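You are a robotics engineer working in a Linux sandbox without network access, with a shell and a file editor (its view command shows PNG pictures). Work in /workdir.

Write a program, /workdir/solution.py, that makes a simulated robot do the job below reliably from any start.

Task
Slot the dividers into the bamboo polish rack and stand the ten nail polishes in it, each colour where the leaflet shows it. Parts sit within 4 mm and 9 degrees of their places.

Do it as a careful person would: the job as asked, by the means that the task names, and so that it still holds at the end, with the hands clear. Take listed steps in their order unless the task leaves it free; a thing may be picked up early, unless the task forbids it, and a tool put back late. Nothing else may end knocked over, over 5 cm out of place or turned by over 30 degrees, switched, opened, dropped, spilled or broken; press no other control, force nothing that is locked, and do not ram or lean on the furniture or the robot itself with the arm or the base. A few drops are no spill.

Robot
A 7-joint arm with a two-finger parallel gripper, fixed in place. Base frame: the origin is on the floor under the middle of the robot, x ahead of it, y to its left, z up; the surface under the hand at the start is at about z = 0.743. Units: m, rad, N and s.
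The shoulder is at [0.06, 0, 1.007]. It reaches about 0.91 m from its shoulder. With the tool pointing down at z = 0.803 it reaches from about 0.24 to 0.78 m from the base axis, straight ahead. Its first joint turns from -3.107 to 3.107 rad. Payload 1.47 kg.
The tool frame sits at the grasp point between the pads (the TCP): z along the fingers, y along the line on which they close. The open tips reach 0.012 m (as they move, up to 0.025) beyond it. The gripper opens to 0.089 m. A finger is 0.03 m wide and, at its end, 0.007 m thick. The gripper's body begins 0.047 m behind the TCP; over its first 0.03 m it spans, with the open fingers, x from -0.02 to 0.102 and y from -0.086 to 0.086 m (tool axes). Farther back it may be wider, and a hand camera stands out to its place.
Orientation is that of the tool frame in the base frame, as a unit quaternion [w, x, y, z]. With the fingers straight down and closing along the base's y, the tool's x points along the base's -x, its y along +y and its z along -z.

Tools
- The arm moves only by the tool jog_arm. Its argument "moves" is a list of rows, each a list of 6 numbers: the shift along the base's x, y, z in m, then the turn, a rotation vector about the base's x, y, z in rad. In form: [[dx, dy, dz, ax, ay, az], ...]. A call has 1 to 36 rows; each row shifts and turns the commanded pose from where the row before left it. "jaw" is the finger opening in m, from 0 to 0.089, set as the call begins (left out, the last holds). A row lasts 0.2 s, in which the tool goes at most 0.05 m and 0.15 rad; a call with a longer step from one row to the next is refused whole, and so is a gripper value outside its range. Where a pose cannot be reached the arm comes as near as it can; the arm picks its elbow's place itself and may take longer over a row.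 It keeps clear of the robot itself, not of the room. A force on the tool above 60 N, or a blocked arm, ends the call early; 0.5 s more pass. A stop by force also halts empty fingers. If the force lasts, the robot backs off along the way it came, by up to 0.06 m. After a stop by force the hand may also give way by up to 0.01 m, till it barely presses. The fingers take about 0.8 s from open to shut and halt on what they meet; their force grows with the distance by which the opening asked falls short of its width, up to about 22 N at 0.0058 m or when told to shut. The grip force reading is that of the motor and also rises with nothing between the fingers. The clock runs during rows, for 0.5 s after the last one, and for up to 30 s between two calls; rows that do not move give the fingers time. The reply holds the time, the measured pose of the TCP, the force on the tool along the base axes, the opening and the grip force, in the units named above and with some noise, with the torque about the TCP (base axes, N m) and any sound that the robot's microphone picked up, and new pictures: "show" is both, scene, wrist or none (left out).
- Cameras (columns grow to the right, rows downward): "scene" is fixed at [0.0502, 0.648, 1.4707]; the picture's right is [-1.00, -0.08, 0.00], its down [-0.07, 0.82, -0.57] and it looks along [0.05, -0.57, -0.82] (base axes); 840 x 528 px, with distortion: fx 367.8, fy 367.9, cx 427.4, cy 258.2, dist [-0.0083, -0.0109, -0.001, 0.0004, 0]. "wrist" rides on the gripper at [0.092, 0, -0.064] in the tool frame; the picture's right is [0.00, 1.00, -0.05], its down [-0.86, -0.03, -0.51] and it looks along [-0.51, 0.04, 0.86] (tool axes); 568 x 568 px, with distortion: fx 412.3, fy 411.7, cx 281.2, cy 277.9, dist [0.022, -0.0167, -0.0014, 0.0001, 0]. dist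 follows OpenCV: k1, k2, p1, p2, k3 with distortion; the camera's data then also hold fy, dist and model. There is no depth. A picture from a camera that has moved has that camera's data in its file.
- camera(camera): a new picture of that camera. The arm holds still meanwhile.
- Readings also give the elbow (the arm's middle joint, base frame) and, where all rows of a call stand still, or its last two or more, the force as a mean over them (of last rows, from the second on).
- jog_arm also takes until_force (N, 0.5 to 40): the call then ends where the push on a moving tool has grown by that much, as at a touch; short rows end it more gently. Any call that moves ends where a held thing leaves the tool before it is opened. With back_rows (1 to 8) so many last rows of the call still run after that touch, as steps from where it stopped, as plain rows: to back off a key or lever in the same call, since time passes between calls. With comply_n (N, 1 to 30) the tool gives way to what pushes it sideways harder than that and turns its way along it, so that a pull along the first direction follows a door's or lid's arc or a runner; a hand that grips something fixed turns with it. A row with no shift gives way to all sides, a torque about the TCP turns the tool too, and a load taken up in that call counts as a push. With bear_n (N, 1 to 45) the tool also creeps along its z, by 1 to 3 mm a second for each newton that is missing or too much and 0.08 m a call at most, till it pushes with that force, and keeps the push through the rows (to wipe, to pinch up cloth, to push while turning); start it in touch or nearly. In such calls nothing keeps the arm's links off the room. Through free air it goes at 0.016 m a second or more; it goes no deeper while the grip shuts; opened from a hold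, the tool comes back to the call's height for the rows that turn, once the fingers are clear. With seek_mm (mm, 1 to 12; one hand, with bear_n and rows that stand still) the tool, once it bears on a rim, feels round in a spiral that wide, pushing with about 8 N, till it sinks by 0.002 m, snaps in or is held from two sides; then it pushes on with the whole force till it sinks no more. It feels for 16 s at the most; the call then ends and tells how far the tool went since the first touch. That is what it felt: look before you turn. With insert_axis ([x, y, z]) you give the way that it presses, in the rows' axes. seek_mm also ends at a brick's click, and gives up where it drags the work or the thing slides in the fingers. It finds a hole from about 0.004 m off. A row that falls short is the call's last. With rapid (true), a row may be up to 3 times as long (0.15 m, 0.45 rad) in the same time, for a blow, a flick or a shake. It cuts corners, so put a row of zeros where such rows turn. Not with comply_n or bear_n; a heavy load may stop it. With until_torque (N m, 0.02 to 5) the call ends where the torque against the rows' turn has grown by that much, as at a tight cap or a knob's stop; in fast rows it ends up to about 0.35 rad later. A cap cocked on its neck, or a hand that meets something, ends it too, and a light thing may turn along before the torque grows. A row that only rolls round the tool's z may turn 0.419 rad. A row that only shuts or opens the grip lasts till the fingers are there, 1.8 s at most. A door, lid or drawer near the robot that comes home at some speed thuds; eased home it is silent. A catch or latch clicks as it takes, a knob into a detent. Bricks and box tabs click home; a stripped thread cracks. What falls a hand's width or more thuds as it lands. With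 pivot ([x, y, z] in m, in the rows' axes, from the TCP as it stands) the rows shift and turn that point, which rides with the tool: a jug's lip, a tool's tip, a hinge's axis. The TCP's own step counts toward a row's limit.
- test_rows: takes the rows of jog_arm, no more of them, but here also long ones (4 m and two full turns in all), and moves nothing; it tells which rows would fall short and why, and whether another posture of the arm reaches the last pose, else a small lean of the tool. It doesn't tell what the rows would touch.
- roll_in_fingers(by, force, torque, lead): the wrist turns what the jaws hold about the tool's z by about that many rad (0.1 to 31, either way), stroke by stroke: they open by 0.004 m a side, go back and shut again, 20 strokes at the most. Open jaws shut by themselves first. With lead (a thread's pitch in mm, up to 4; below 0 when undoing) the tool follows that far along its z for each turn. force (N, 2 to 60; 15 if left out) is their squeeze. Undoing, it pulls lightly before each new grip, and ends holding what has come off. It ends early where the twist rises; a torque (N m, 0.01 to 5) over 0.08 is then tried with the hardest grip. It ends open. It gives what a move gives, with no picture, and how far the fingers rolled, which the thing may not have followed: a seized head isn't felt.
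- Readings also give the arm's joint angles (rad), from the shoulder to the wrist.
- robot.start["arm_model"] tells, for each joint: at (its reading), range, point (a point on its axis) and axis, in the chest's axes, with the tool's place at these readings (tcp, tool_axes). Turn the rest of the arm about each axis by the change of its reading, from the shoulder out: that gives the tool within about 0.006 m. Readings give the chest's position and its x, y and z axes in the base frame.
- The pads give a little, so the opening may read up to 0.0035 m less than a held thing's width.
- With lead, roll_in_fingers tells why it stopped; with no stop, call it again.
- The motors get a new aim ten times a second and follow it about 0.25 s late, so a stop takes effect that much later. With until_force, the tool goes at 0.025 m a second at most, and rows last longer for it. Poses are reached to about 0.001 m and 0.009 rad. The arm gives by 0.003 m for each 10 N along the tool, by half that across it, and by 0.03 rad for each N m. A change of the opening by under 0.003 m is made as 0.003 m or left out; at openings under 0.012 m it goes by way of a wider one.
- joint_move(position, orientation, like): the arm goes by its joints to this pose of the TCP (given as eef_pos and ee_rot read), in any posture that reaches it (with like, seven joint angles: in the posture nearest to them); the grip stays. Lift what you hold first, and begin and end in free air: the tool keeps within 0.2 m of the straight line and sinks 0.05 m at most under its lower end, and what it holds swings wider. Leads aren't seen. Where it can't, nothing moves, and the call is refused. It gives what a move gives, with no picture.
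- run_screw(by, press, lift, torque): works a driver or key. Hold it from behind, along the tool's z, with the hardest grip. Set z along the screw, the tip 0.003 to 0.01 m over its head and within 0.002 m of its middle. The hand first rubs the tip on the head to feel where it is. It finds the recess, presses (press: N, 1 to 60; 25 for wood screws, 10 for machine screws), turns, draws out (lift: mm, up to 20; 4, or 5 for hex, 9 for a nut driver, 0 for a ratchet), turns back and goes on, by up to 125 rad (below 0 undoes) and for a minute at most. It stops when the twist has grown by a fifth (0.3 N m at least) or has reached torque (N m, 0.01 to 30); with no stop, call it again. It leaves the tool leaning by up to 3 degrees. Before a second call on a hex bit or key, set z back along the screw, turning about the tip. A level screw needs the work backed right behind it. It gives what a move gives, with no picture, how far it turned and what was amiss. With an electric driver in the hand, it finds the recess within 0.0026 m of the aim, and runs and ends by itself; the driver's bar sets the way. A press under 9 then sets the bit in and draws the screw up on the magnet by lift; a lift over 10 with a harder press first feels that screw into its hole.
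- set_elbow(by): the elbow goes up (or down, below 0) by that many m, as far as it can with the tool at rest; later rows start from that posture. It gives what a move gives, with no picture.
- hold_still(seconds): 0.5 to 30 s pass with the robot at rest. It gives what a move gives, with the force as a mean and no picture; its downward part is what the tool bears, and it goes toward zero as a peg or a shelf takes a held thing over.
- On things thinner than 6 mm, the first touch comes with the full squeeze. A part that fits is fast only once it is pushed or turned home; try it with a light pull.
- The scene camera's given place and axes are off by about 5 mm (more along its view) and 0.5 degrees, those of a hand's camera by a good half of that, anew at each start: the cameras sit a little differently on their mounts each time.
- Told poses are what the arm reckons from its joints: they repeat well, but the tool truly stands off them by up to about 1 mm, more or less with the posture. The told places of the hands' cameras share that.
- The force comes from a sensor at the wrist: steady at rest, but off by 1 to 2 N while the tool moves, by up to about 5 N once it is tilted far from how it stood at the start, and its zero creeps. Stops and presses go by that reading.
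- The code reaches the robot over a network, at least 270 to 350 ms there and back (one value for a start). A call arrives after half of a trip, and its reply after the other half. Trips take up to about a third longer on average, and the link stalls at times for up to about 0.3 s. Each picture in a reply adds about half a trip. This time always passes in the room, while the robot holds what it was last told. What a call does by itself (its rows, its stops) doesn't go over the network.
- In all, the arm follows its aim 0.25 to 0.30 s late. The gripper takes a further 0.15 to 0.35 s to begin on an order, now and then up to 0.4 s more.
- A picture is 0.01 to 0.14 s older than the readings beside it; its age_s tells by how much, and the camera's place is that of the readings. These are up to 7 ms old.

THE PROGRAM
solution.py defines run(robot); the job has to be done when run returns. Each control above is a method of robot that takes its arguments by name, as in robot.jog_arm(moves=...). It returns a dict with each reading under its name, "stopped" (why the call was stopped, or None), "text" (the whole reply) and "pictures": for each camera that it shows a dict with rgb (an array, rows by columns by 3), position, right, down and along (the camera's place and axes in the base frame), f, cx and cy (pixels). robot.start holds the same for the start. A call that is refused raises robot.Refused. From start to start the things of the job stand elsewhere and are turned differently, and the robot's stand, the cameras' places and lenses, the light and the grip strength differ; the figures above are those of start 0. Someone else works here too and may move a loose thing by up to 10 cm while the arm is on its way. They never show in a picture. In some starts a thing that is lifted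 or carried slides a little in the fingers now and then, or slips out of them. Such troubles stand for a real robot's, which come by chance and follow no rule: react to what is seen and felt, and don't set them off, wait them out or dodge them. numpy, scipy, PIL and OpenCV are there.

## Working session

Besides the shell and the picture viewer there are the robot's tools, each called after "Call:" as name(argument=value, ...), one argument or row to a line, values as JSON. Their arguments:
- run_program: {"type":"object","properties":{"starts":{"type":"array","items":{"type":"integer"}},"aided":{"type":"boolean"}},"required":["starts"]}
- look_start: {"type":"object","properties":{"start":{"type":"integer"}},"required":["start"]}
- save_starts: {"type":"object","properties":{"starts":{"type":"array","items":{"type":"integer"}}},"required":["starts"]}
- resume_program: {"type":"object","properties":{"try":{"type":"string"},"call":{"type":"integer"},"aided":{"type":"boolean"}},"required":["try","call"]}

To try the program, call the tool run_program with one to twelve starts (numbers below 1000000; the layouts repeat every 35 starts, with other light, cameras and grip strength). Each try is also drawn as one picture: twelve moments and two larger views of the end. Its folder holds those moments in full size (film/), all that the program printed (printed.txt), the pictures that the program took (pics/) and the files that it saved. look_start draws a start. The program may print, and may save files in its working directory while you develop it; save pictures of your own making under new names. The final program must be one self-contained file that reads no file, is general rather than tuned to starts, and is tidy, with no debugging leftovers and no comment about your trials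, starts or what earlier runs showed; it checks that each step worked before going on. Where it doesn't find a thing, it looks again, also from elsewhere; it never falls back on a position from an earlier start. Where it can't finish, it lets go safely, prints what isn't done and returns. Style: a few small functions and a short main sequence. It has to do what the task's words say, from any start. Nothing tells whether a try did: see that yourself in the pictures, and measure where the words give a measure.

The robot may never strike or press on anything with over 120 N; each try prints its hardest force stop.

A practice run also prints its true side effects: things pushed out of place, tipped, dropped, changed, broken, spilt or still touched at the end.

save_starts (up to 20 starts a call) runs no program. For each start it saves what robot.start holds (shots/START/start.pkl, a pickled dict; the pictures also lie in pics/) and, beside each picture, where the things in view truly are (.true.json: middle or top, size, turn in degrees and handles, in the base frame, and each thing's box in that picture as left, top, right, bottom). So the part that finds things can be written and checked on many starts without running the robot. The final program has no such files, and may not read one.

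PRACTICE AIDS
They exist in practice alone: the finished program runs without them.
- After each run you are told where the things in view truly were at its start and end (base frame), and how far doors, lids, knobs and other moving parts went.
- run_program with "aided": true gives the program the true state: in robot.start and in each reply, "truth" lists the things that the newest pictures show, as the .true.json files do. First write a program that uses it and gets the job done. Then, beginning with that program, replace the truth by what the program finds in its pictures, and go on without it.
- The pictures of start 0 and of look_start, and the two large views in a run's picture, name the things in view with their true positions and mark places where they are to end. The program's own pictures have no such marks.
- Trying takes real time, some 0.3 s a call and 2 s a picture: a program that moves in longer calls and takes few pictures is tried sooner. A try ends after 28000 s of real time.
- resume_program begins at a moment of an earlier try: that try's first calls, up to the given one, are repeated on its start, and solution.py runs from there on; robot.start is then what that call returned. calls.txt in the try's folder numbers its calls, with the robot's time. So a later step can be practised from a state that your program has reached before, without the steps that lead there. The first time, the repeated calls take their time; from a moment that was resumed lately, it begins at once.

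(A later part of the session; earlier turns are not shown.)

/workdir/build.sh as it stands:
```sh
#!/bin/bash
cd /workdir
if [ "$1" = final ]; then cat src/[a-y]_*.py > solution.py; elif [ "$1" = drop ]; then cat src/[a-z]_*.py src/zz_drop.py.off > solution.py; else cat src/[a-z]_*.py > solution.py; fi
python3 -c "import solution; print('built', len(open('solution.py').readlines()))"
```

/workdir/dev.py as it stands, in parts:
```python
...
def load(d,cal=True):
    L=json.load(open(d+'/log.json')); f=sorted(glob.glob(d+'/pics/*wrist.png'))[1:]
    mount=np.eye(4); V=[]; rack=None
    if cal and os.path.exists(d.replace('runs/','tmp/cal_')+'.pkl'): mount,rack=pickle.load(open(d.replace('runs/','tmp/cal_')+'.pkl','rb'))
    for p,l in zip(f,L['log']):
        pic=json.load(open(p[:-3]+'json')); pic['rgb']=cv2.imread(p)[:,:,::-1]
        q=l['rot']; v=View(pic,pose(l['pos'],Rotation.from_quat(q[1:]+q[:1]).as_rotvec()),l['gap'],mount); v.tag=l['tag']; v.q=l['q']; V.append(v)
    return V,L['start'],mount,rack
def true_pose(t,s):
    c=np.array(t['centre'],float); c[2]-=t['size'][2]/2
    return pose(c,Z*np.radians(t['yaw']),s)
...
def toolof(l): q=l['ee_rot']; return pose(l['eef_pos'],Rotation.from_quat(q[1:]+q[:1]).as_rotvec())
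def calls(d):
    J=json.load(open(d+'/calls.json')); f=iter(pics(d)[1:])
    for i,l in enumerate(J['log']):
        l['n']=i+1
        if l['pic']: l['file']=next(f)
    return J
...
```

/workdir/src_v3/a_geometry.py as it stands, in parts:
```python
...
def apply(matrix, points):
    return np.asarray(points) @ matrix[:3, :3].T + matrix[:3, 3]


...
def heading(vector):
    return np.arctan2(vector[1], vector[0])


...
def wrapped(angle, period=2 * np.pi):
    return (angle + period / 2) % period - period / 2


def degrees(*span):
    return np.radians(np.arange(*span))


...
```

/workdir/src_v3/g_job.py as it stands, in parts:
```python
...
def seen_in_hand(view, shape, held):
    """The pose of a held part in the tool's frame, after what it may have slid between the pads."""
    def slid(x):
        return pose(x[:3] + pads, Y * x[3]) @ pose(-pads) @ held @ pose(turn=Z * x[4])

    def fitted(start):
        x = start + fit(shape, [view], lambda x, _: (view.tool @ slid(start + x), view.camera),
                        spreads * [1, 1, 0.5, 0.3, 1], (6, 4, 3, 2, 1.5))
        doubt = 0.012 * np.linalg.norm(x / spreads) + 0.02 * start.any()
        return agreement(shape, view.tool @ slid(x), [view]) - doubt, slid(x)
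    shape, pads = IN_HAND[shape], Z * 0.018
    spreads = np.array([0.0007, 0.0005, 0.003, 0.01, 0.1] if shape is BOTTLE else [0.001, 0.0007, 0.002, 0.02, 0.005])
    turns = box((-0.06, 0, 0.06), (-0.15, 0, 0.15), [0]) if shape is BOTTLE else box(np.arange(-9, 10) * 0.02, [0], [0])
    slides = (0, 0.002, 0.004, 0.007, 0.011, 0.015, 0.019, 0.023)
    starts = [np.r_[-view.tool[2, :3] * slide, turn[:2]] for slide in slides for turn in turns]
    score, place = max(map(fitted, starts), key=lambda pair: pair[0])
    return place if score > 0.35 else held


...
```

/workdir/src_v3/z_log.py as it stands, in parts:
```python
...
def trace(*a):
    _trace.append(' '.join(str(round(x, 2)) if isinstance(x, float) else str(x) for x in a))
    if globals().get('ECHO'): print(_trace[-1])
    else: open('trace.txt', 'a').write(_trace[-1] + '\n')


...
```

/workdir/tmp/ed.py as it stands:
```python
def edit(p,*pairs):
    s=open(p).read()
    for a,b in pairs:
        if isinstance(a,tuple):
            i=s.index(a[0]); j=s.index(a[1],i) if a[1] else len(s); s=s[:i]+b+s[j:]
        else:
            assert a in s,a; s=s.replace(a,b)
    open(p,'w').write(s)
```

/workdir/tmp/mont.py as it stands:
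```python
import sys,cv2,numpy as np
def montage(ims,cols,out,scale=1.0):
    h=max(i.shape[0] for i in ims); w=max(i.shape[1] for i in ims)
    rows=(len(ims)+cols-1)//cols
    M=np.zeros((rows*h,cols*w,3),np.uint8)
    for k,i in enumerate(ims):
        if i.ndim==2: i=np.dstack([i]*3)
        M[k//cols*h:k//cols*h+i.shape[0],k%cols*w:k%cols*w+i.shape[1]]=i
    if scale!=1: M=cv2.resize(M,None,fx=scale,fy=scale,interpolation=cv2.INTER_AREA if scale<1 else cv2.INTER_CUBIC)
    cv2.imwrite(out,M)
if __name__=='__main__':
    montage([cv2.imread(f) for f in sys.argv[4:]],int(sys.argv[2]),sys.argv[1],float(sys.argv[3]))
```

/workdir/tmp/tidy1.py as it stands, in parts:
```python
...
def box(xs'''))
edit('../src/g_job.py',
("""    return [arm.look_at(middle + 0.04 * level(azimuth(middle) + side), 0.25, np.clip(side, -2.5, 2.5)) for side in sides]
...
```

```bash
cd /workdir && cat > tmp/u2.py <<'E'
exec(open('/workdir/dev.py').read())
rows=[]
for d in sorted(glob.glob('runs/01[34567]_*')):
    J=calls(d); L=J['log']; tr=open(d+'/trace.txt').read().split('\n')
    segs=[]; cur=None
    for l in tr:
        m=re.match(r'(\d+) (INSERT|ASIDE|STOCK|TROUBLE)',l)
        if m:
            if cur: cur['hi']=int(m[1]); cur['end']=m[2]; segs.append(cur)
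            cur=dict(lo=int(m[1]),line=l,hand=[]) if m[2]=='INSERT' and int(l.split()[3])>=5 else None
        elif cur and l.startswith('  hand'): cur['hand'].append(np.array(re.findall(r'-?\d+\.\d*(?:e[-+]\d+)?',l),float))
    for s in segs:
        if s['end']=='TROUBLE': continue
        last=None; P=[]; grasp=None
        for l in L[s['lo']:s['hi']]:
            if 'eef_pos' in l: last=l
            if l.get('args',{}).get('jaw')==0: grasp=toolof(l)
            if l['pic']: P.append((l,toolof(last),last['finger_gap']))
        if len(P)!=4 or len(s['hand'])!=2: continue
        B=[t for t in P[1][0]['truth'] if 'nail polish' in t['name']]
        t0=min(B,key=lambda t:np.linalg.norm(apply(grasp,Z*.018)[:2]-t['centre'][:2]))
        h0=np.linalg.inv(grasp)@true_pose(t0,1)
        dev=[];tilt=[]
        for l,tool,g in P[2:]:
            t=[t for t in l['truth'] if t['name']==t0['name']]
            dev.append(wrapped(t[0]['yaw']-np.degrees(heading((tool@h0)[:3,0])),360) if t else np.nan); tilt.append(t[0]['tilt'] if t else np.nan)
        est=[h[3:]@h0[:3,2] for h in s['hand']]
        fin=[l['truth'] for l in L[s['hi']:] if l.get('truth') and l['pic'] and {t0['name'],'bamboo polish rack'}<={t['name'] for t in l['truth']}]
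        f=np.nan
        if fin: T={t['name']:t for t in fin[0]}; f=wrapped(T[t0['name']]['yaw']-T['bamboo polish rack']['yaw'],90)
        rows.append(dict(d=d,lo=s['lo'],hi=s['hi'],name=t0['name'].split()[0],dev=dev,est=est,fin=f,tilt=tilt,h0=h0,t0=t0,grasp=grasp))
pickle.dump(rows,open('tmp/inhand.pkl','wb'))
print(len(rows))
for n in sorted({r['name'] for r in rows}):
    R=[r for r in rows if r['name']==n]
    print(n,len(R),'true dev sd %.2f'%np.nanstd([r['dev'][1] for r in R]),'est sd %.2f'%np.std([r['est'][1] for r in R]),'final sd %.2f max %.0f'%(np.nanstd([r['fin'] for r in R]),np.nanmax(np.abs([r['fin'] for r in R]))))
for r in rows:
    if max(np.abs(r['dev']+r['est']+[r['fin']]))>=3: print(r['d'][5:],r['lo'],r['name'],'true',np.round(r['dev'],1),'est',np.round(r['est'],1),'final',r['fin'],r['tilt'])
E
python3 tmp/u2.py
```

```text
478
black 48 true dev sd 0.62 est sd 2.04 final sd 1.69 max 5
blue 47 true dev sd 0.94 est sd 1.62 final sd 1.15 max 3
green 47 true dev sd 0.84 est sd 1.74 final sd 1.38 max 4
orange 48 true dev sd 0.93 est sd 1.41 final sd 0.94 max 4
pink 49 true dev sd 0.77 est sd 0.80 final sd 0.70 max 2
purple 49 true dev sd 1.24 est sd 2.12 final sd 1.25 max 6
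red 49 true dev sd 1.14 est sd 1.61 final sd 0.69 max 2
teal 47 true dev sd 0.65 est sd 1.51 final sd 1.11 max 3
white 47 true dev sd 0.54 est sd 0.75 final sd 0.86 max 3
yellow 47 true dev sd 0.48 est sd 0.84 final sd 0.67 max 2
013_start144 280 red true [-0.3 -0.4] est [ 3.  -1.3] final 0.0 [0, 0]
013_start144 412 green true [-0.2 -0.3] est [ 1.9 -3.9] final 1.0 [1, 1]
013_start151 272 black true [-0.3  0.2] est [ 0.  -5.1] final 4.0 [1, 0]
013_start166 238 teal true [0.6 0.6] est [0.9 1.7] final -3.0 [1, 1]
013_start166 280 black true [0.4 0.4] est [-0.5  3.5] final -4.0 [1, 1]
013_start167 337 blue true [-0.6 -0. ] est [-1.9  3.2] final 0.0 [0, 0]
013_start172 303 red true [4.2 4.4] est [ 4.2 -0.3] final 0.0 [0, 0]
013_start174 452 pink true [-3.5 -3.3] est [-4.6  1.9] final -1.0 [1, 0]
013_start183 270 black true [2.7 3.3] est [1.7 0.2] final -2.0 [1, 1]
014_start176 375 green true [0.2 0.7] est [1.9 4. ] final -2.0 [1, 1]
014_start179 207 red true [4.2 4.3] est [5.5 6.3] final -1.0 [1, 1]
014_start180 270 black true [0.6 0.1] est [-2.1 -6.8] final 5.0 [1, 0]
014_start182 472 green true [3.1 3.3] est [5.2 3.8] final 0.0 [0, 0]
014_start184 308 teal true [-0.4  0.1] est [3.6 2.8] final -1.0 [1, 1]
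014_start184 474 red true [-4.1 -4.2] est [-3.1 -5.2] final 0.0 [0, 0]
014_start185 411 blue true [0.2 0.1] est [-0.6 -4.2] final 3.0 [0, 0]
014_start206 430 black true [-0.2 -0.3] est [3.4 5.1] final -3.0 [0, 1]
014_start208 264 teal true [0.1 0.1] est [-1.7 -3.4] final 2.0 [0, 0]
014_start208 346 white true [-0.3 -0. ] est [4.  0.4] final 0.0 [1, 0]
014_start208 409 green true [-0.1 -0.6] est [-5.2  0.3] final 0.0 [0, 0]
014_start209 293 teal true [0.2 0.2] est [ 3.1 -1.2] final 0.0 [0, 0]
014_start209 501 blue true [-0.4 -0.4] est [-1.  -3.2] final 3.0 [0, 0]
014_start218 222 red true [-0.2  0.1] est [-3.1 -0.2] final 0.0 [1, 1]
014_start218 243 purple true [-0.6 -0. ] est [ 6.8 -8. ] final 6.0 [0, 0]
015_start186 669 white true [-0.3  0.5] est [-4.  -0.2] final 0.0 [0, 0]
015_start189 739 green true [0.4 1.1] est [1.1 4.8] final -4.0 [0, 0]
015_start194 731 blue true [-0.5 -3.5] est [-0.1 -2.1] final -2.0 [1, 0]
015_start194 752 orange true [-0.9 -0.1] est [2. 3.] final -4.0 [2, 2]
015_start197 683 black true [0.7 0.7] est [0.2 3.8] final -2.0 [1, 0]
015_start198 941 blue true [0.6 0.5] est [1.4 4.3] final -3.0 [0, 0]
015_start198 983 black true [0.5 0.4] est [ 1.8 -2.1] final 4.0 [0, 1]
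015_start198 1024 orange true [3.2 2.8] est [2.  2.9] final 0.0 [0, 1]
016_start193 379 teal true [-0.1  3.4] est [0.7 3. ] final 2.0 [0, 0]
016_start193 609 purple true [5.6 5.7] est [6.6 5.4] final 0.0 [0, 0]
016_start200 290 teal true [0.  0.4] est [3.3 2.1] final -1.0 [0, 0]
016_start200 495 orange true [ 0.5 -0.3] est [ 3.3 -0.6] final 1.0 [0, 0]
016_start202 662 blue true [-0.3 -0. ] est [-4.9  1.3] final 0.0 [1, 4]
016_start203 527 white true [-0.4 -0.1] est [ 0.1 -2.8] final 3.0 [1, 0]
016_start244 455 teal true [-0.7 -0.5] est [-3.  -5.7] final 3.0 [1, 1]
016_start244 540 purple true [-0.4  0.1] est [-1.4 -2.5] final 3.0 [1, 0]
016_start244 808 blue true [-0.3 -0.8] est [-2.3 -3.6] final 2.0 [0, 0]
017_start210 255 purple true [-0.2 -0.4] est [3.5 3.4] final -2.0 [1, 0]
017_start210 276 black true [-0.6 -0.1] est [-3.7  3.1] final -4.0 [0, 0]
017_start210 318 green true [0.4 0.4] est [-0.1  3.1] final -4.0 [0, 0]
017_start216 454 purple true [-0.9 -3.9] est [-0.9 -3.4] final 0.0 [1, 0]
017_start222 357 purple true [2.9 3.3] est [4.3 6.8] final -1.0 [0, 0]
017_start222 378 black true [-0.3  0.7] est [-0.5  2.6] final -3.0 [0, 1]
017_start231 377 green true [-0.   0.1] est [-0.5 -3.8] final 4.0 [1, 1]
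017_start239 376 green true [0.5 0.3] est [-0.6 -3. ] final 3.0 [0, 0]
017_start242 194 green true [3.7 3.5] est [3.7 3.7] final 0.0 [1, 1]
017_start249 636 orange true [-3.3 -3.3] est [-1.5 -3.7] final 0.0 [0, 0]
017_start253 244 purple true [-1.9 -1.7] est [-2.4 -2.5] final -3.0 [2, 2]
017_start253 403 orange true [-4.5 -4.1] est [-4.4 -6.1] final 2.0 [0, 1]
017_start253 466 blue true [4.3 4.5] est [5.7 4.7] final 0.0 [0, 1]
```

```bash
cd /workdir/tmp && python3 - <<'E'
from ed import edit
edit('../src/g_job.py',
('''    """The pose of a held part in the tool's frame, after what it may have slid between the pads."""
''','''    """The pose of a held part in the tool's frame, after what it may have slid between the pads.

    A twist about the part's own upright hardly shows in its outline, so only half of it is trusted."""
'''),
("[view]) - doubt, slid(x)","[view]) - doubt, slid(x * [1, 1, 1, 1, 0.5])"))
import pickle,numpy as np
R=pickle.load(open('inhand.pkl','rb'))
for k in (0,.5,1):
    e=np.array([r['dev'][1]-k*r['est'][1] for r in R]); print(k,'sd %.2f max %.1f'%(np.nanstd(e),np.nanmax(abs(e))))
E
cd .. && ./build.sh final && sed -n '/^def seen_in_hand/,/^def let_go/p' solution.py
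```

```text
0 sd 0.86 max 5.7
0.5 sd 0.86 max 4.6
1 sd 1.38 max 8.0
built 1311
def seen_in_hand(view, shape, held):
    """The pose of a held part in the tool's frame, after what it may have slid between the pads.

    A twist about the part's own upright hardly shows in its outline, so only half of it is trusted."""
    def slid(x):
        return pose(x[:3] + pads, Y * x[3]) @ pose(-pads) @ held @ pose(turn=Z * x[4])

    def fitted(start):
        x = start + fit(shape, [view], lambda x, _: (view.tool @ slid(start + x), view.camera),
                        spreads * [1, 1, 0.5, 0.3, 1], (6, 4, 3, 2, 1.5))
        doubt = 0.012 * np.linalg.norm(x / spreads) + 0.02 * start.any()
        return agreement(shape, view.tool @ slid(x), [view]) - doubt, slid(x * [1, 1, 1, 1, 0.5])
    shape, pads = IN_HAND[shape], Z * 0.018
    spreads = np.array([0.0007, 0.0005, 0.003, 0.01, 0.1] if shape is BOTTLE else [0.001, 0.0007, 0.002, 0.02, 0.005])
    turns = box((-0.06, 0, 0.06), (-0.15, 0, 0.15), [0]) if shape is BOTTLE else box(np.arange(-9, 10) * 0.02, [0], [0])
    slides = (0, 0.002, 0.004, 0.007, 0.011, 0.015, 0.019, 0.023)
    starts = [np.r_[-view.tool[2, :3] * slide, turn[:2]] for slide in slides for turn in turns]
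    score, place = max(map(fitted, starts), key=lambda pair: pair[0])
    return place if score > 0.35 else held


def let_go(arm, opening):
```

Call:
run_program(
  starts=[312,313,314,315,316,317,318,319,320,321,322,323],
  aided=false,
)

```text
start 312: the program ran to its end; ended at 884 s after 494 calls; force stops 0; side effects: none; picture: runs/019_start312/film.png
truly, at the start (base frame, m): bamboo polish rack middle [0.619, 0.326, 0.75], turned -140.0 degrees; long divider middle [0.81, 0.193, 0.756], turned 126.0 degrees; short divider middle [0.411, 0.576, 0.756], turned 133.0 degrees; short divider middle [0.45, 0.613, 0.756], turned 133.0 degrees; short divider middle [0.492, 0.491, 0.756], turned 133.0 degrees; short divider middle [0.531, 0.527, 0.756], turned 133.0 degrees; black nail polish middle [0.647, 0.117, 0.79], turned -32.0 degrees; pink nail polish middle [0.328, 0.434, 0.79], turned -169.0 degrees; purple nail polish middle [0.427, 0.363, 0.79], turned 82.0 degrees; red nail polish middle [0.293, 0.494, 0.79], turned -35.0 degrees; green nail polish middle [0.6, 0.184, 0.79], turned 104.0 degrees; teal nail polish middle [0.467, 0.467, 0.79], turned 98.0 degrees; yellow nail polish middle [0.38, 0.454, 0.79], turned 55.0 degrees; blue nail polish middle [0.633, -0.023, 0.752], turned 127.0 degrees; orange nail polish middle [0.728, 0.016, 0.79], turned 32.0 degrees; white nail polish middle [0.689, 0.141, 0.79], turned -113.0 degrees
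truly, at the end (base frame, m): bamboo polish rack middle [0.618, 0.325, 0.75], turned -139.0 degrees; long divider middle [0.619, 0.325, 0.762], turned -139.0 degrees; short divider middle [0.604, 0.312, 0.762], turned -50.0 degrees; short divider middle [0.633, 0.338, 0.762], turned 130.0 degrees; short divider middle [0.663, 0.364, 0.762], turned -50.0 degrees; short divider middle [0.574, 0.287, 0.762], turned -50.0 degrees; black nail polish middle [0.691, 0.361, 0.784], turned -49.0 degrees; pink nail polish middle [0.662, 0.336, 0.784], turned 130.0 degrees; purple nail polish middle [0.631, 0.31, 0.784], turned 40.0 degrees; red nail polish middle [0.602, 0.285, 0.784], turned -49.0 degrees; green nail polish middle [0.572, 0.26, 0.784], turned 130.0 degrees; teal nail polish middle [0.666, 0.391, 0.784], turned 131.0 degrees; yellow nail polish middle [0.637, 0.366, 0.784], turned 43.0 degrees; blue nail polish middle [0.606, 0.34, 0.784], turned -50.0 degrees; orange nail polish middle [0.577, 0.314, 0.784], turned 42.0 degrees; white nail polish middle [0.548, 0.289, 0.784], turned -140.0 degrees
The dividers and the polishes sit in the rack as the leaflet shows.

start 313: the program ran to its end; ended at 905 s after 496 calls; force stops 0; side effects: none; picture: runs/019_start313/film.png
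truly, at the start (base frame, m): bamboo polish rack middle [0.604, 0.337, 0.751], turned 78.0 degrees; long divider middle [0.808, 0.136, 0.755], turned 137.0 degrees; short divider middle [0.413, 0.511, 0.755], turned 129.0 degrees; short divider middle [0.449, 0.54, 0.755], turned 129.0 degrees; short divider middle [0.478, 0.432, 0.755], turned 129.0 degrees; short divider middle [0.514, 0.461, 0.755], turned 129.0 degrees; purple nail polish middle [0.466, 0.394, 0.785], turned -81.0 degrees; teal nail polish middle [0.707, 0.036, 0.785], turned -83.0 degrees; red nail polish middle [0.411, 0.345, 0.785], turned 40.0 degrees; pink nail polish middle [0.676, -0.122, 0.753], turned 146.0 degrees; yellow nail polish middle [0.352, 0.375, 0.785], turned -165.0 degrees; orange nail polish middle [0.659, 0.005, 0.771], turned 40.0 degrees; black nail polish middle [0.291, 0.44, 0.785], turned -147.0 degrees; blue nail polish middle [0.794, 0.027, 0.785], turned -59.0 degrees; green nail polish middle [0.802, 0.23, 0.771], turned 48.0 degrees; white nail polish middle [0.374, 0.481, 0.785], turned -40.0 degrees
truly, at the end (base frame, m): bamboo polish rack middle [0.604, 0.337, 0.751], turned 77.0 degrees; long divider middle [0.603, 0.337, 0.761], turned -103.0 degrees; short divider middle [0.615, 0.387, 0.761], turned 167.0 degrees; short divider middle [0.607, 0.354, 0.761], turned 167.0 degrees; short divider middle [0.6, 0.321, 0.761], turned 167.0 degrees; short divider middle [0.592, 0.288, 0.761], turned -12.0 degrees; purple nail polish middle [0.572, 0.274, 0.78], turned -103.0 degrees; teal nail polish middle [0.58, 0.307, 0.78], turned -13.0 degrees; red nail polish middle [0.587, 0.341, 0.78], turned 77.0 degrees; pink nail polish middle [0.595, 0.374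, 0.78], turned 78.0 degrees; yellow nail polish middle [0.601, 0.408, 0.78], turned 168.0 degrees; orange nail polish middle [0.605, 0.268, 0.78], turned 77.0 degrees; black nail polish middle [0.612, 0.301, 0.78], turned 169.0 degrees; blue nail polish middle [0.62, 0.334, 0.78], turned -13.0 degrees; green nail polish middle [0.627, 0.366, 0.78], turned 166.0 degrees; white nail polish middle [0.635, 0.4, 0.78], turned -104.0 degrees
The dividers and the polishes sit in the rack as the leaflet shows.

start 314: the program ran to its end; ended at 902 s after 510 calls; force stops 0; side effects: none; picture: runs/019_start314/film.png
truly, at the start (base frame, m): bamboo polish rack middle [0.455, 0.273, 0.757], turned 41.0 degrees; long divider middle [0.697, 0.162, 0.762], turned 138.0 degrees; short divider middle [0.312, 0.571, 0.762], turned 128.0 degrees; short divider middle [0.349, 0.599, 0.762], turned 128.0 degrees; short divider middle [0.375, 0.49, 0.762], turned 128.0 degrees; short divider middle [0.412, 0.519, 0.762], turned 128.0 degrees; pink nail polish middle [0.778, -0.03, 0.756], turned 167.0 degrees; black nail polish middle [0.218, 0.507, 0.792], turned 104.0 degrees; teal nail polish middle [0.338, 0.271, 0.756], turned -98.0 degrees; red nail polish middle [0.628, 0.134, 0.792], turned -89.0 degrees; orange nail polish middle [0.616, 0.03, 0.792], turned 101.0 degrees; yellow nail polish middle [0.345, 0.434, 0.792], turned 162.0 degrees; purple nail polish middle [0.252, 0.566, 0.792], turned -133.0 degrees; blue nail polish middle [0.697, 0.092, 0.792], turned 168.0 degrees; green nail polish middle [0.522, 0.129, 0.792], turned -65.0 degrees; white nail polish middle [0.171, 0.382, 0.759], turned 129.0 degrees
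truly, at the end (base frame, m): bamboo polish rack middle [0.456, 0.273, 0.757], turned 42.0 degrees; long divider middle [0.456, 0.274, 0.768], turned -138.0 degrees; short divider middle [0.494, 0.308, 0.768], turned -49.0 degrees; short divider middle [0.443, 0.263, 0.768], turned 131.0 degrees; short divider middle [0.468, 0.285, 0.768], turned 132.0 degrees; short divider middle [0.417, 0.24, 0.768], turned -48.0 degrees; pink nail polish middle [0.394, 0.242, 0.787], turned 131.0 degrees; black nail polish middle [0.419, 0.265, 0.787], turned 42.0 degrees; teal nail polish middle [0.444, 0.287, 0.787], turned -50.0 degrees; red nail polish middle [0.471, 0.31, 0.787], turned -48.0 degrees; orange nail polish middle [0.495, 0.332, 0.787], turned 131.0 degrees; yellow nail polish middle [0.414, 0.216, 0.787], turned 42.0 degrees; purple nail polish middle [0.442, 0.239, 0.787], turned -139.0 degrees; blue nail polish middle [0.466, 0.261, 0.787], turned -141.0 degrees; green nail polish middle [0.492, 0.284, 0.787], turned -139.0 degrees; white nail polish middle [0.518, 0.306, 0.787], turned -48.0 degrees
The dividers and the polishes sit in the rack as the leaflet shows.

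start 315: the program ran to its end; ended at 758 s after 410 calls; force stops 0; side effects: none; picture: runs/019_start315/film.png
truly, at the start (base frame, m): bamboo polish rack middle [0.52, 0.317, 0.759], turned -103.0 degrees; long divider middle [0.709, 0.193, 0.764], turned 137.0 degrees; short divider middle [0.332, 0.559, 0.764], turned 142.0 degrees; short divider middle [0.362, 0.597, 0.764], turned 142.0 degrees; short divider middle [0.415, 0.493, 0.764], turned 142.0 degrees; short divider middle [0.445, 0.531, 0.764], turned 142.0 degrees; purple nail polish middle [0.682, 0.1, 0.795], turned -47.0 degrees; black nail polish middle [0.537, 0.065, 0.781], turned -158.0 degrees; pink nail polish middle [0.738, 0.0, 0.781], turned -88.0 degrees; blue nail polish middle [0.617, 0.192, 0.795], turned -173.0 degrees; teal nail polish middle [0.305, 0.379, 0.795], turned 3.0 degrees; red nail polish middle [0.221, 0.483, 0.795], turned -47.0 degrees; green nail polish middle [0.741, 0.257, 0.781], turned -101.0 degrees; orange nail polish middle [0.268, 0.51, 0.795], turned -177.0 degrees; yellow nail polish middle [0.263, 0.431, 0.795], turned 118.0 degrees; white nail polish middle [0.356, 0.436, 0.795], turned 4.0 degrees
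truly, at the end (base frame, m): bamboo polish rack middle [0.52, 0.318, 0.759], turned -104.0 degrees; long divider middle [0.521, 0.318, 0.77], turned -103.0 degrees; short divider middle [0.525, 0.336, 0.77], turned -14.0 degrees; short divider middle [0.509, 0.266, 0.77], turned 166.0 degrees; short divider middle [0.516, 0.301, 0.77], turned -14.0 degrees; short divider middle [0.533, 0.37, 0.77], turned -14.0 degrees; purple nail polish middle [0.555, 0.384, 0.79], turned -104.0 degrees; black nail polish middle [0.547, 0.349, 0.79], turned -104.0 degrees; pink nail polish middle [0.538, 0.314, 0.79], turned -13.0 degrees; blue nail polish middle [0.53, 0.28, 0.79], turned -103.0 degrees; teal nail polish middle [0.521, 0.244, 0.79], turned -13.0 degrees; red nail polish middle [0.52, 0.392, 0.79], turned -13.0 degrees; green nail polish middle [0.512, 0.358, 0.79], turned -106.0 degrees; orange nail polish middle [0.504, 0.323, 0.79], turned 167.0 degrees; yellow nail polish middle [0.495, 0.288, 0.79], turned 167.0 degrees; white nail polish middle [0.487, 0.253, 0.79], turned -13.0 degrees
The dividers and the polishes sit in the rack as the leaflet shows.

start 316: the program ran to its end; ended at 726 s after 410 calls; force stops 0; side effects: none; picture: runs/019_start316/film.png
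truly, at the start (base frame, m): bamboo polish rack middle [0.47, 0.328, 0.755], turned -49.0 degrees; long divider middle [0.704, 0.231, 0.76], turned 138.0 degrees; short divider middle [0.299, 0.571, 0.76], turned 127.0 degrees; short divider middle [0.339, 0.601, 0.76], turned 127.0 degrees; short divider middle [0.364, 0.484, 0.76], turned 127.0 degrees; short divider middle [0.404, 0.513, 0.76], turned 127.0 degrees; purple nail polish middle [0.172, 0.505, 0.792], turned 40.0 degrees; yellow nail polish middle [0.611, 0.198, 0.792], turned 56.0 degrees; black nail polish middle [0.584, 0.041, 0.777], turned -93.0 degrees; orange nail polish middle [0.745, 0.257, 0.792], turned 14.0 degrees; teal nail polish middle [0.348, 0.427, 0.792], turned 100.0 degrees; green nail polish middle [0.249, 0.373, 0.792], turned 4.0 degrees; blue nail polish middle [0.532, 0.082, 0.777], turned 45.0 degrees; red nail polish middle [0.221, 0.455, 0.792], turned -158.0 degrees; pink nail polish middle [0.74, 0.017, 0.777], turned 59.0 degrees; white nail polish middle [0.269, 0.474, 0.792], turned -64.0 degrees
truly, at the end (base frame, m): bamboo polish rack middle [0.471, 0.327, 0.755], turned -49.0 degrees; long divider middle [0.472, 0.327, 0.766], turned 131.0 degrees; short divider middle [0.436, 0.369, 0.766], turned 41.0 degrees; short divider middle [0.507, 0.286, 0.766], turned 40.0 degrees; short divider middle [0.483, 0.314, 0.766], turned -139.0 degrees; short divider middle [0.46, 0.341, 0.766], turned 41.0 degrees; purple nail polish middle [0.438, 0.395, 0.787], turned 40.0 degrees; yellow nail polish middle [0.462, 0.367, 0.787], turned 40.0 degrees; black nail polish middle [0.485, 0.339, 0.787], turned -139.0 degrees; orange nail polish middle [0.509, 0.31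, 0.787], turned -50.0 degrees; teal nail polish middle [0.533, 0.284, 0.787], turned 41.0 degrees; green nail polish middle [0.411, 0.371, 0.787], turned -50.0 degrees; blue nail polish middle [0.434, 0.343, 0.787], turned 132.0 degrees; red nail polish middle [0.458, 0.316, 0.787], turned 134.0 degrees; pink nail polish middle [0.482, 0.288, 0.787], turned 130.0 degrees; white nail polish middle [0.506, 0.261, 0.787], turned -49.0 degrees
The dividers and the polishes sit in the rack as the leaflet shows.

start 317: the program ran to its end; ended at 739 s after 410 calls; force stops 0; side effects: none; picture: runs/019_start317/film.png
truly, at the start (base frame, m): bamboo polish rack middle [0.532, 0.366, 0.759], turned 76.0 degrees; long divider middle [0.736, 0.203, 0.764], turned 139.0 degrees; short divider middle [0.334, 0.537, 0.764], turned 135.0 degrees; short divider middle [0.367, 0.57, 0.764], turned 135.0 degrees; short divider middle [0.407, 0.464, 0.764], turned 135.0 degrees; short divider middle [0.44, 0.498, 0.764], turned 135.0 degrees; pink nail polish middle [0.699, -0.052, 0.78], turned 97.0 degrees; black nail polish middle [0.7, 0.154, 0.794], turned -176.0 degrees; orange nail polish middle [0.621, -0.001, 0.78], turned 172.0 degrees; purple nail polish middle [0.385, 0.396, 0.794], turned 152.0 degrees; teal nail polish middle [0.327, 0.374, 0.794], turned -37.0 degrees; red nail polish middle [0.252, 0.509, 0.794], turned -162.0 degrees; blue nail polish middle [0.571, 0.05, 0.78], turned -11.0 degrees; yellow nail polish middle [0.241, 0.44, 0.794], turned -73.0 degrees; green nail polish middle [0.769, 0.21, 0.794], turned 106.0 degrees; white nail polish middle [0.282, 0.381, 0.794], turned 109.0 degrees
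truly, at the end (base frame, m): bamboo polish rack middle [0.532, 0.367, 0.759], turned 75.0 degrees; long divider middle [0.532, 0.367, 0.769], turned -105.0 degrees; short divider middle [0.545, 0.417, 0.769], turned 165.0 degrees; short divider middle [0.536, 0.384, 0.769], turned 166.0 degrees; short divider middle [0.528, 0.351, 0.769], turned -15.0 degrees; short divider middle [0.519, 0.318, 0.769], turned -15.0 degrees; pink nail polish middle [0.498, 0.307, 0.789], turned 76.0 degrees; black nail polish middle [0.506, 0.339, 0.789], turned -101.0 degrees; orange nail polish middle [0.515, 0.372, 0.789], turned -104.0 degrees; purple nail polish middle [0.525, 0.406, 0.789], turned 166.0 degrees; teal nail polish middle [0.534, 0.439, 0.789], turned -104.0 degrees; red nail polish middle [0.532, 0.296, 0.789], turned 165.0 degrees; blue nail polish middle [0.539, 0.33, 0.789], turned 74.0 degrees; yellow nail polish middle [0.548, 0.364, 0.789], turned -105.0 degrees; green nail polish middle [0.557, 0.396, 0.789], turned 166.0 degrees; white nail polish middle [0.565, 0.43, 0.789], turned -14.0 degrees
The dividers and the polishes sit in the rack as the leaflet shows.

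start 318: the program ran to its end; ended at 749 s after 424 calls; force stops 0; side effects: none; picture: runs/019_start318/film.png
truly, at the start (base frame, m): bamboo polish rack middle [0.606, 0.298, 0.751], turned 24.0 degrees; long divider middle [0.837, 0.157, 0.756], turned 145.0 degrees; short divider middle [0.411, 0.523, 0.756], turned 147.0 degrees; short divider middle [0.439, 0.564, 0.756], turned 147.0 degrees; short divider middle [0.503, 0.463, 0.756], turned 147.0 degrees; short divider middle [0.53, 0.505, 0.756], turned 147.0 degrees; teal nail polish middle [0.884, 0.038, 0.788], turned -11.0 degrees; red nail polish middle [0.424, 0.448, 0.788], turned -111.0 degrees; black nail polish middle [0.67, 0.031, 0.773], turned -132.0 degrees; pink nail polish middle [0.761, -0.096, 0.773], turned 75.0 degrees; yellow nail polish middle [0.489, 0.424, 0.788], turned -162.0 degrees; blue nail polish middle [0.811, 0.115, 0.788], turned -27.0 degrees; green nail polish middle [0.384, 0.479, 0.788], turned -174.0 degrees; purple nail polish middle [0.428, 0.377, 0.788], turned -48.0 degrees; orange nail polish middle [0.688, 0.104, 0.788], turned -44.0 degrees; white nail polish middle [0.319, 0.411, 0.788], turned 23.0 degrees
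truly, at the end (base frame, m): bamboo polish rack middle [0.606, 0.298, 0.751], turned 24.0 degrees; long divider middle [0.606, 0.299, 0.762], turned -156.0 degrees; short divider middle [0.589, 0.291, 0.762], turned -66.0 degrees; short divider middle [0.622, 0.307, 0.762], turned -66.0 degrees; short divider middle [0.656, 0.321, 0.762], turned -66.0 degrees; short divider middle [0.556, 0.277, 0.762], turned 114.0 degrees; teal nail polish middle [0.532, 0.286, 0.783], turned 113.0 degrees; red nail polish middle [0.565, 0.302, 0.783], turned -155.0 degrees; black nail polish middle [0.599, 0.315, 0.783], turned -65.0 degrees; pink nail polish middle [0.632, 0.331, 0.783], turned 113.0 degrees; yellow nail polish middle [0.665, 0.345, 0.783], turned -156.0 degrees; blue nail polish middle [0.547, 0.253, 0.783], turned 113.0 degrees; green nail polish middle [0.581, 0.268, 0.783], turned 115.0 degrees; purple nail polish middle [0.612, 0.282, 0.783], turned -65.0 degrees; orange nail polish middle [0.647, 0.297, 0.783], turned -67.0 degrees; white nail polish middle [0.68, 0.313, 0.783], turned -65.0 degrees
The dividers and the polishes sit in the rack as the leaflet shows.

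start 319: the program ran to its end; ended at 814 s after 458 calls; force stops 0; side effects: none; picture: runs/019_start319/film.png
truly, at the start (base frame, m): bamboo polish rack middle [0.558, 0.237, 0.761], turned -170.0 degrees; long divider middle [0.788, 0.112, 0.765], turned 135.0 degrees; short divider middle [0.427, 0.475, 0.765], turned 123.0 degrees; short divider middle [0.468, 0.502, 0.765], turned 123.0 degrees; short divider middle [0.485, 0.386, 0.765], turned 123.0 degrees; short divider middle [0.525, 0.412, 0.765], turned 123.0 degrees; black nail polish middle [0.68, -0.004, 0.796], turned -173.0 degrees; pink nail polish middle [0.677, -0.119, 0.782], turned -50.0 degrees; purple nail polish middle [0.362, 0.461, 0.796], turned 118.0 degrees; red nail polish middle [0.356, 0.346, 0.796], turned -123.0 degrees; green nail polish middle [0.898, 0.162, 0.759], turned 41.0 degrees; teal nail polish middle [0.399, 0.297, 0.796], turned 167.0 degrees; yellow nail polish middle [0.455, 0.338, 0.796], turned -153.0 degrees; blue nail polish middle [0.648, -0.049, 0.782], turned -108.0 degrees; orange nail polish middle [0.818, 0.034, 0.796], turned -111.0 degrees; white nail polish middle [0.315, 0.404, 0.796], turned -79.0 degrees
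truly, at the end (base frame, m): bamboo polish rack middle [0.56, 0.236, 0.761], turned -171.0 degrees; long divider middle [0.56, 0.236, 0.771], turned 9.0 degrees; short divider middle [0.543, 0.233, 0.771], turned 99.0 degrees; short divider middle [0.508, 0.227, 0.771], turned -81.0 degrees; short divider middle [0.578, 0.238, 0.771], turned -81.0 degrees; short divider middle [0.612, 0.244, 0.771], turned 99.0 degrees; black nail polish middle [0.633, 0.23, 0.791], turned -170.0 degrees; pink nail polish middle [0.598, 0.224, 0.791], turned -81.0 degrees; purple nail polish middle [0.564, 0.218, 0.791], turned 97.0 degrees; red nail polish middle [0.529, 0.212, 0.791], turned -170.0 degrees; green nail polish middle [0.493, 0.207, 0.791], turned -80.0 degrees; teal nail polish middle [0.627, 0.265, 0.791], turned 101.0 degrees; yellow nail polish middle [0.593, 0.259, 0.791], turned -81.0 degrees; blue nail polish middle [0.558, 0.253, 0.791], turned -81.0 degrees; orange nail polish middle [0.522, 0.249, 0.791], turned -81.0 degrees; white nail polish middle [0.487, 0.242, 0.791], turned -82.0 degrees
The dividers and the polishes sit in the rack as the leaflet shows.

start 320: the program ran to its end; ended at 955 s after 531 calls; force stops 0; side effects: none; picture: runs/019_start320/film.png
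truly, at the start (base frame, m): bamboo polish rack middle [0.476, 0.246, 0.753], turned 31.0 degrees; long divider middle [0.736, 0.197, 0.758], turned 142.0 degrees; short divider middle [0.278, 0.532, 0.758], turned 142.0 degrees; short divider middle [0.309, 0.571, 0.758], turned 142.0 degrees; short divider middle [0.364, 0.464, 0.758], turned 142.0 degrees; short divider middle [0.395, 0.503, 0.758], turned 142.0 degrees; purple nail polish middle [0.229, 0.507, 0.79], turned -136.0 degrees; yellow nail polish middle [0.693, 0.111, 0.79], turned 71.0 degrees; black nail polish middle [0.591, 0.1, 0.79], turned -15.0 degrees; orange nail polish middle [0.699, 0.03, 0.79], turned -53.0 degrees; teal nail polish middle [0.286, 0.321, 0.79], turned 52.0 degrees; green nail polish middle [0.326, 0.394, 0.79], turned -70.0 degrees; blue nail polish middle [0.155, 0.452, 0.79], turned 154.0 degrees; red nail polish middle [0.613, 0.149, 0.79], turned 173.0 degrees; pink nail polish middle [0.291, 0.44, 0.79], turned 174.0 degrees; white nail polish middle [0.776, 0.072, 0.79], turned 79.0 degrees
truly, at the end (base frame, m): bamboo polish rack middle [0.479, 0.247, 0.753], turned 31.0 degrees; long divider middle [0.479, 0.247, 0.764], turned -149.0 degrees; short divider middle [0.463, 0.238, 0.764], turned -59.0 degrees; short divider middle [0.526, 0.276, 0.764], turned -59.0 degrees; short divider middle [0.494, 0.257, 0.764], turned -59.0 degrees; short divider middle [0.432, 0.219, 0.764], turned -59.0 degrees; purple nail polish middle [0.407, 0.226, 0.785], turned -150.0 degrees; yellow nail polish middle [0.439, 0.244, 0.785], turned 121.0 degrees; black nail polish middle [0.469, 0.263, 0.785], turned 32.0 degrees; orange nail polish middle [0.502, 0.282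, 0.785], turned -60.0 degrees; teal nail polish middle [0.532, 0.301, 0.785], turned 31.0 degrees; green nail polish middle [0.426, 0.195, 0.785], turned -59.0 degrees; blue nail polish middle [0.458, 0.213, 0.785], turned 31.0 degrees; red nail polish middle [0.487, 0.231, 0.785], turned -150.0 degrees; pink nail polish middle [0.519, 0.251, 0.785], turned 121.0 degrees; white nail polish middle [0.551, 0.27, 0.785], turned 31.0 degrees
The dividers and the polishes sit in the rack as the leaflet shows.

start 321: the program ran to its end; ended at 809 s after 451 calls; force stops 0; side effects: none; picture: runs/019_start321/film.png
truly, at the start (base frame, m): bamboo polish rack middle [0.628, 0.207, 0.758], turned -131.0 degrees; long divider middle [0.781, 0.057, 0.763], turned 140.0 degrees; short divider middle [0.427, 0.431, 0.763], turned 118.0 degrees; short divider middle [0.474, 0.455, 0.763], turned 118.0 degrees; short divider middle [0.481, 0.329, 0.763], turned 118.0 degrees; short divider middle [0.527, 0.354, 0.763], turned 118.0 degrees; pink nail polish middle [0.717, -0.176, 0.781], turned -68.0 degrees; black nail polish middle [0.337, 0.34, 0.796], turned -105.0 degrees; teal nail polish middle [0.381, 0.209, 0.796], turned 19.0 degrees; red nail polish middle [0.648, -0.005, 0.796], turned 100.0 degrees; orange nail polish middle [0.611, -0.067, 0.781], turned -35.0 degrees; yellow nail polish middle [0.278, 0.404, 0.796], turned 153.0 degrees; purple nail polish middle [0.75, 0.001, 0.796], turned -107.0 degrees; blue nail polish middle [0.808, -0.204, 0.756], turned 157.0 degrees; green nail polish middle [0.446, 0.313, 0.796], turned -1.0 degrees; white nail polish middle [0.391, 0.363, 0.796], turned 105.0 degrees
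truly, at the end (base frame, m): bamboo polish rack middle [0.627, 0.208, 0.758], turned -130.0 degrees; long divider middle [0.627, 0.208, 0.769], turned -130.0 degrees; short divider middle [0.64, 0.223, 0.769], turned -40.0 degrees; short divider middle [0.615, 0.193, 0.769], turned -40.0 degrees; short divider middle [0.59, 0.164, 0.769], turned 140.0 degrees; short divider middle [0.664, 0.252, 0.769], turned -40.0 degrees; pink nail polish middle [0.691, 0.254, 0.791], turned -41.0 degrees; black nail polish middle [0.667, 0.224, 0.791], turned -130.0 degrees; teal nail polish middle [0.642, 0.196, 0.791], turned -40.0 degrees; red nail polish middle [0.617, 0.167, 0.791], turned 140.0 degrees; orange nail polish middle [0.593, 0.138, 0.791], turned -40.0 degrees; yellow nail polish middle [0.662, 0.279, 0.791], turned 50.0 degrees; purple nail polish middle [0.638, 0.25, 0.791], turned -41.0 degrees; blue nail polish middle [0.614, 0.22, 0.791], turned 140.0 degrees; green nail polish middle [0.589, 0.191, 0.791], turned 51.0 degrees; white nail polish middle [0.564, 0.162, 0.791], turned 50.0 degrees
The dividers and the polishes sit in the rack as the leaflet shows.

start 322: the program ran to its end; ended at 760 s after 416 calls; force stops 0; side effects: none; picture: runs/019_start322/film.png
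truly, at the start (base frame, m): bamboo polish rack middle [0.541, 0.376, 0.763], turned 82.0 degrees; long divider middle [0.743, 0.22, 0.767], turned 137.0 degrees; short divider middle [0.355, 0.58, 0.768], turned 114.0 degrees; short divider middle [0.401, 0.6, 0.768], turned 114.0 degrees; short divider middle [0.399, 0.479, 0.768], turned 114.0 degrees; short divider middle [0.445, 0.5, 0.768], turned 114.0 degrees; purple nail polish middle [0.275, 0.424, 0.8], turned -3.0 degrees; teal nail polish middle [0.247, 0.478, 0.8], turned 96.0 degrees; red nail polish middle [0.585, 0.159, 0.8], turned -96.0 degrees; pink nail polish middle [0.708, 0.023, 0.8], turned 173.0 degrees; yellow nail polish middle [0.348, 0.421, 0.8], turned 109.0 degrees; orange nail polish middle [0.692, 0.16, 0.8], turned -117.0 degrees; black nail polish middle [0.557, 0.089, 0.785], turned -27.0 degrees; blue nail polish middle [0.666, 0.238, 0.8], turned -101.0 degrees; green nail polish middle [0.274, 0.38, 0.8], turned 84.0 degrees; white nail polish middle [0.219, 0.53, 0.8], turned -134.0 degrees
truly, at the end (base frame, m): bamboo polish rack middle [0.54, 0.376, 0.763], turned 82.0 degrees; long divider middle [0.54, 0.376, 0.773], turned -98.0 degrees; short divider middle [0.547, 0.43, 0.774], turned -8.0 degrees; short divider middle [0.537, 0.358, 0.773], turned 172.0 degrees; short divider middle [0.542, 0.394, 0.773], turned -8.0 degrees; short divider middle [0.532, 0.321, 0.774], turned -8.0 degrees; purple nail polish middle [0.512, 0.306, 0.795], turned -8.0 degrees; teal nail polish middle [0.518, 0.343, 0.795], turned 82.0 degrees; red nail polish middle [0.522, 0.379, 0.795], turned -98.0 degrees; pink nail polish middle [0.527, 0.416, 0.795], turned -98.0 degrees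; yellow nail polish middle [0.532, 0.452, 0.795], turned 172.0 degrees; orange nail polish middle [0.549, 0.301, 0.795], turned -98.0 degrees; black nail polish middle [0.553, 0.339, 0.795], turned 82.0 degrees; blue nail polish middle [0.558, 0.374, 0.795], turned -98.0 degrees; green nail polish middle [0.564, 0.41, 0.795], turned -9.0 degrees; white nail polish middle [0.568, 0.447, 0.795], turned 173.0 degrees
The dividers and the polishes sit in the rack as the leaflet shows.

start 323: the program ran to its end; ended at 1675 s after 855 calls; force stops 0; side effects: none; picture: runs/019_start323/film.png
truly, at the start (base frame, m): bamboo polish rack middle [0.644, -0.229, 0.757], turned -87.0 degrees; long divider middle [0.695, -0.51, 0.762], turned 74.0 degrees; short divider middle [0.63, 0.086, 0.762], turned 100.0 degrees; short divider middle [0.68, 0.096, 0.762], turned 100.0 degrees; short divider middle [0.65, -0.025, 0.762], turned 100.0 degrees; short divider middle [0.7, -0.015, 0.762], turned 100.0 degrees; black nail polish middle [0.581, 0.041, 0.795], turned 168.0 degrees; pink nail polish middle [0.509, -0.543, 0.795], turned -21.0 degrees; purple nail polish middle [0.589, -0.592, 0.795], turned -27.0 degrees; red nail polish middle [0.527, -0.086, 0.795], turned 77.0 degrees; green nail polish middle [0.483, 0.005, 0.795], turned -120.0 degrees; teal nail polish middle [0.562, -0.416, 0.795], turned -100.0 degrees; yellow nail polish middle [0.533, -0.488, 0.795], turned 124.0 degrees; blue nail polish middle [0.582, -0.052, 0.795], turned -56.0 degrees; orange nail polish middle [0.493, 0.065, 0.795], turned 135.0 degrees; white nail polish middle [0.745, -0.461, 0.795], turned -126.0 degrees
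truly, at the end (base frame, m): bamboo polish rack middle [0.625, -0.045, 0.757], turned -85.0 degrees; long divider middle [0.63, -0.085, 0.784], turned 95.0 degrees; short divider middle [0.609, 0.235, 0.762], turned 95.0 degrees; short divider middle [0.66, 0.241, 0.762], turned 95.0 degrees; short divider middle [0.62, 0.123, 0.762], turned 95.0 degrees; short divider middle [0.671, 0.128, 0.762], turned 95.0 degrees; black nail polish middle [0.556, 0.194, 0.795], turned 162.0 degrees; pink nail polish middle [0.417, -0.507, 0.755], turned -160.0 degrees; purple nail polish middle [0.498, -0.478, 0.755], turned -158.0 degrees; red nail polish middle [0.49, 0.08, 0.795], turned 73.0 degrees; green nail polish middle [0.458, 0.161, 0.795], turned -117.0 degrees; teal nail polish middle [0.385, -0.309, 0.755], turned -38.0 degrees; yellow nail polish middle [0.419, -0.449, 0.759], turned 91.0 degrees; blue nail polish middle [0.546, 0.106, 0.795], turned -60.0 degrees; orange nail polish middle [0.471, 0.23, 0.795], turned 128.0 degrees; white nail polish middle [0.451, -0.355, 0.755], turned -11.0 degrees
Not done (the long divider is not to be seen): the long divider, short divider 1, short divider 2, short divider 3, short divider 4, back row polish 1, back row polish 2, back row polish 3, back row polish 4, back row polish 5, front row polish 1, front row polish 2, front row polish 3, front row polish 4, front row polish 5
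```

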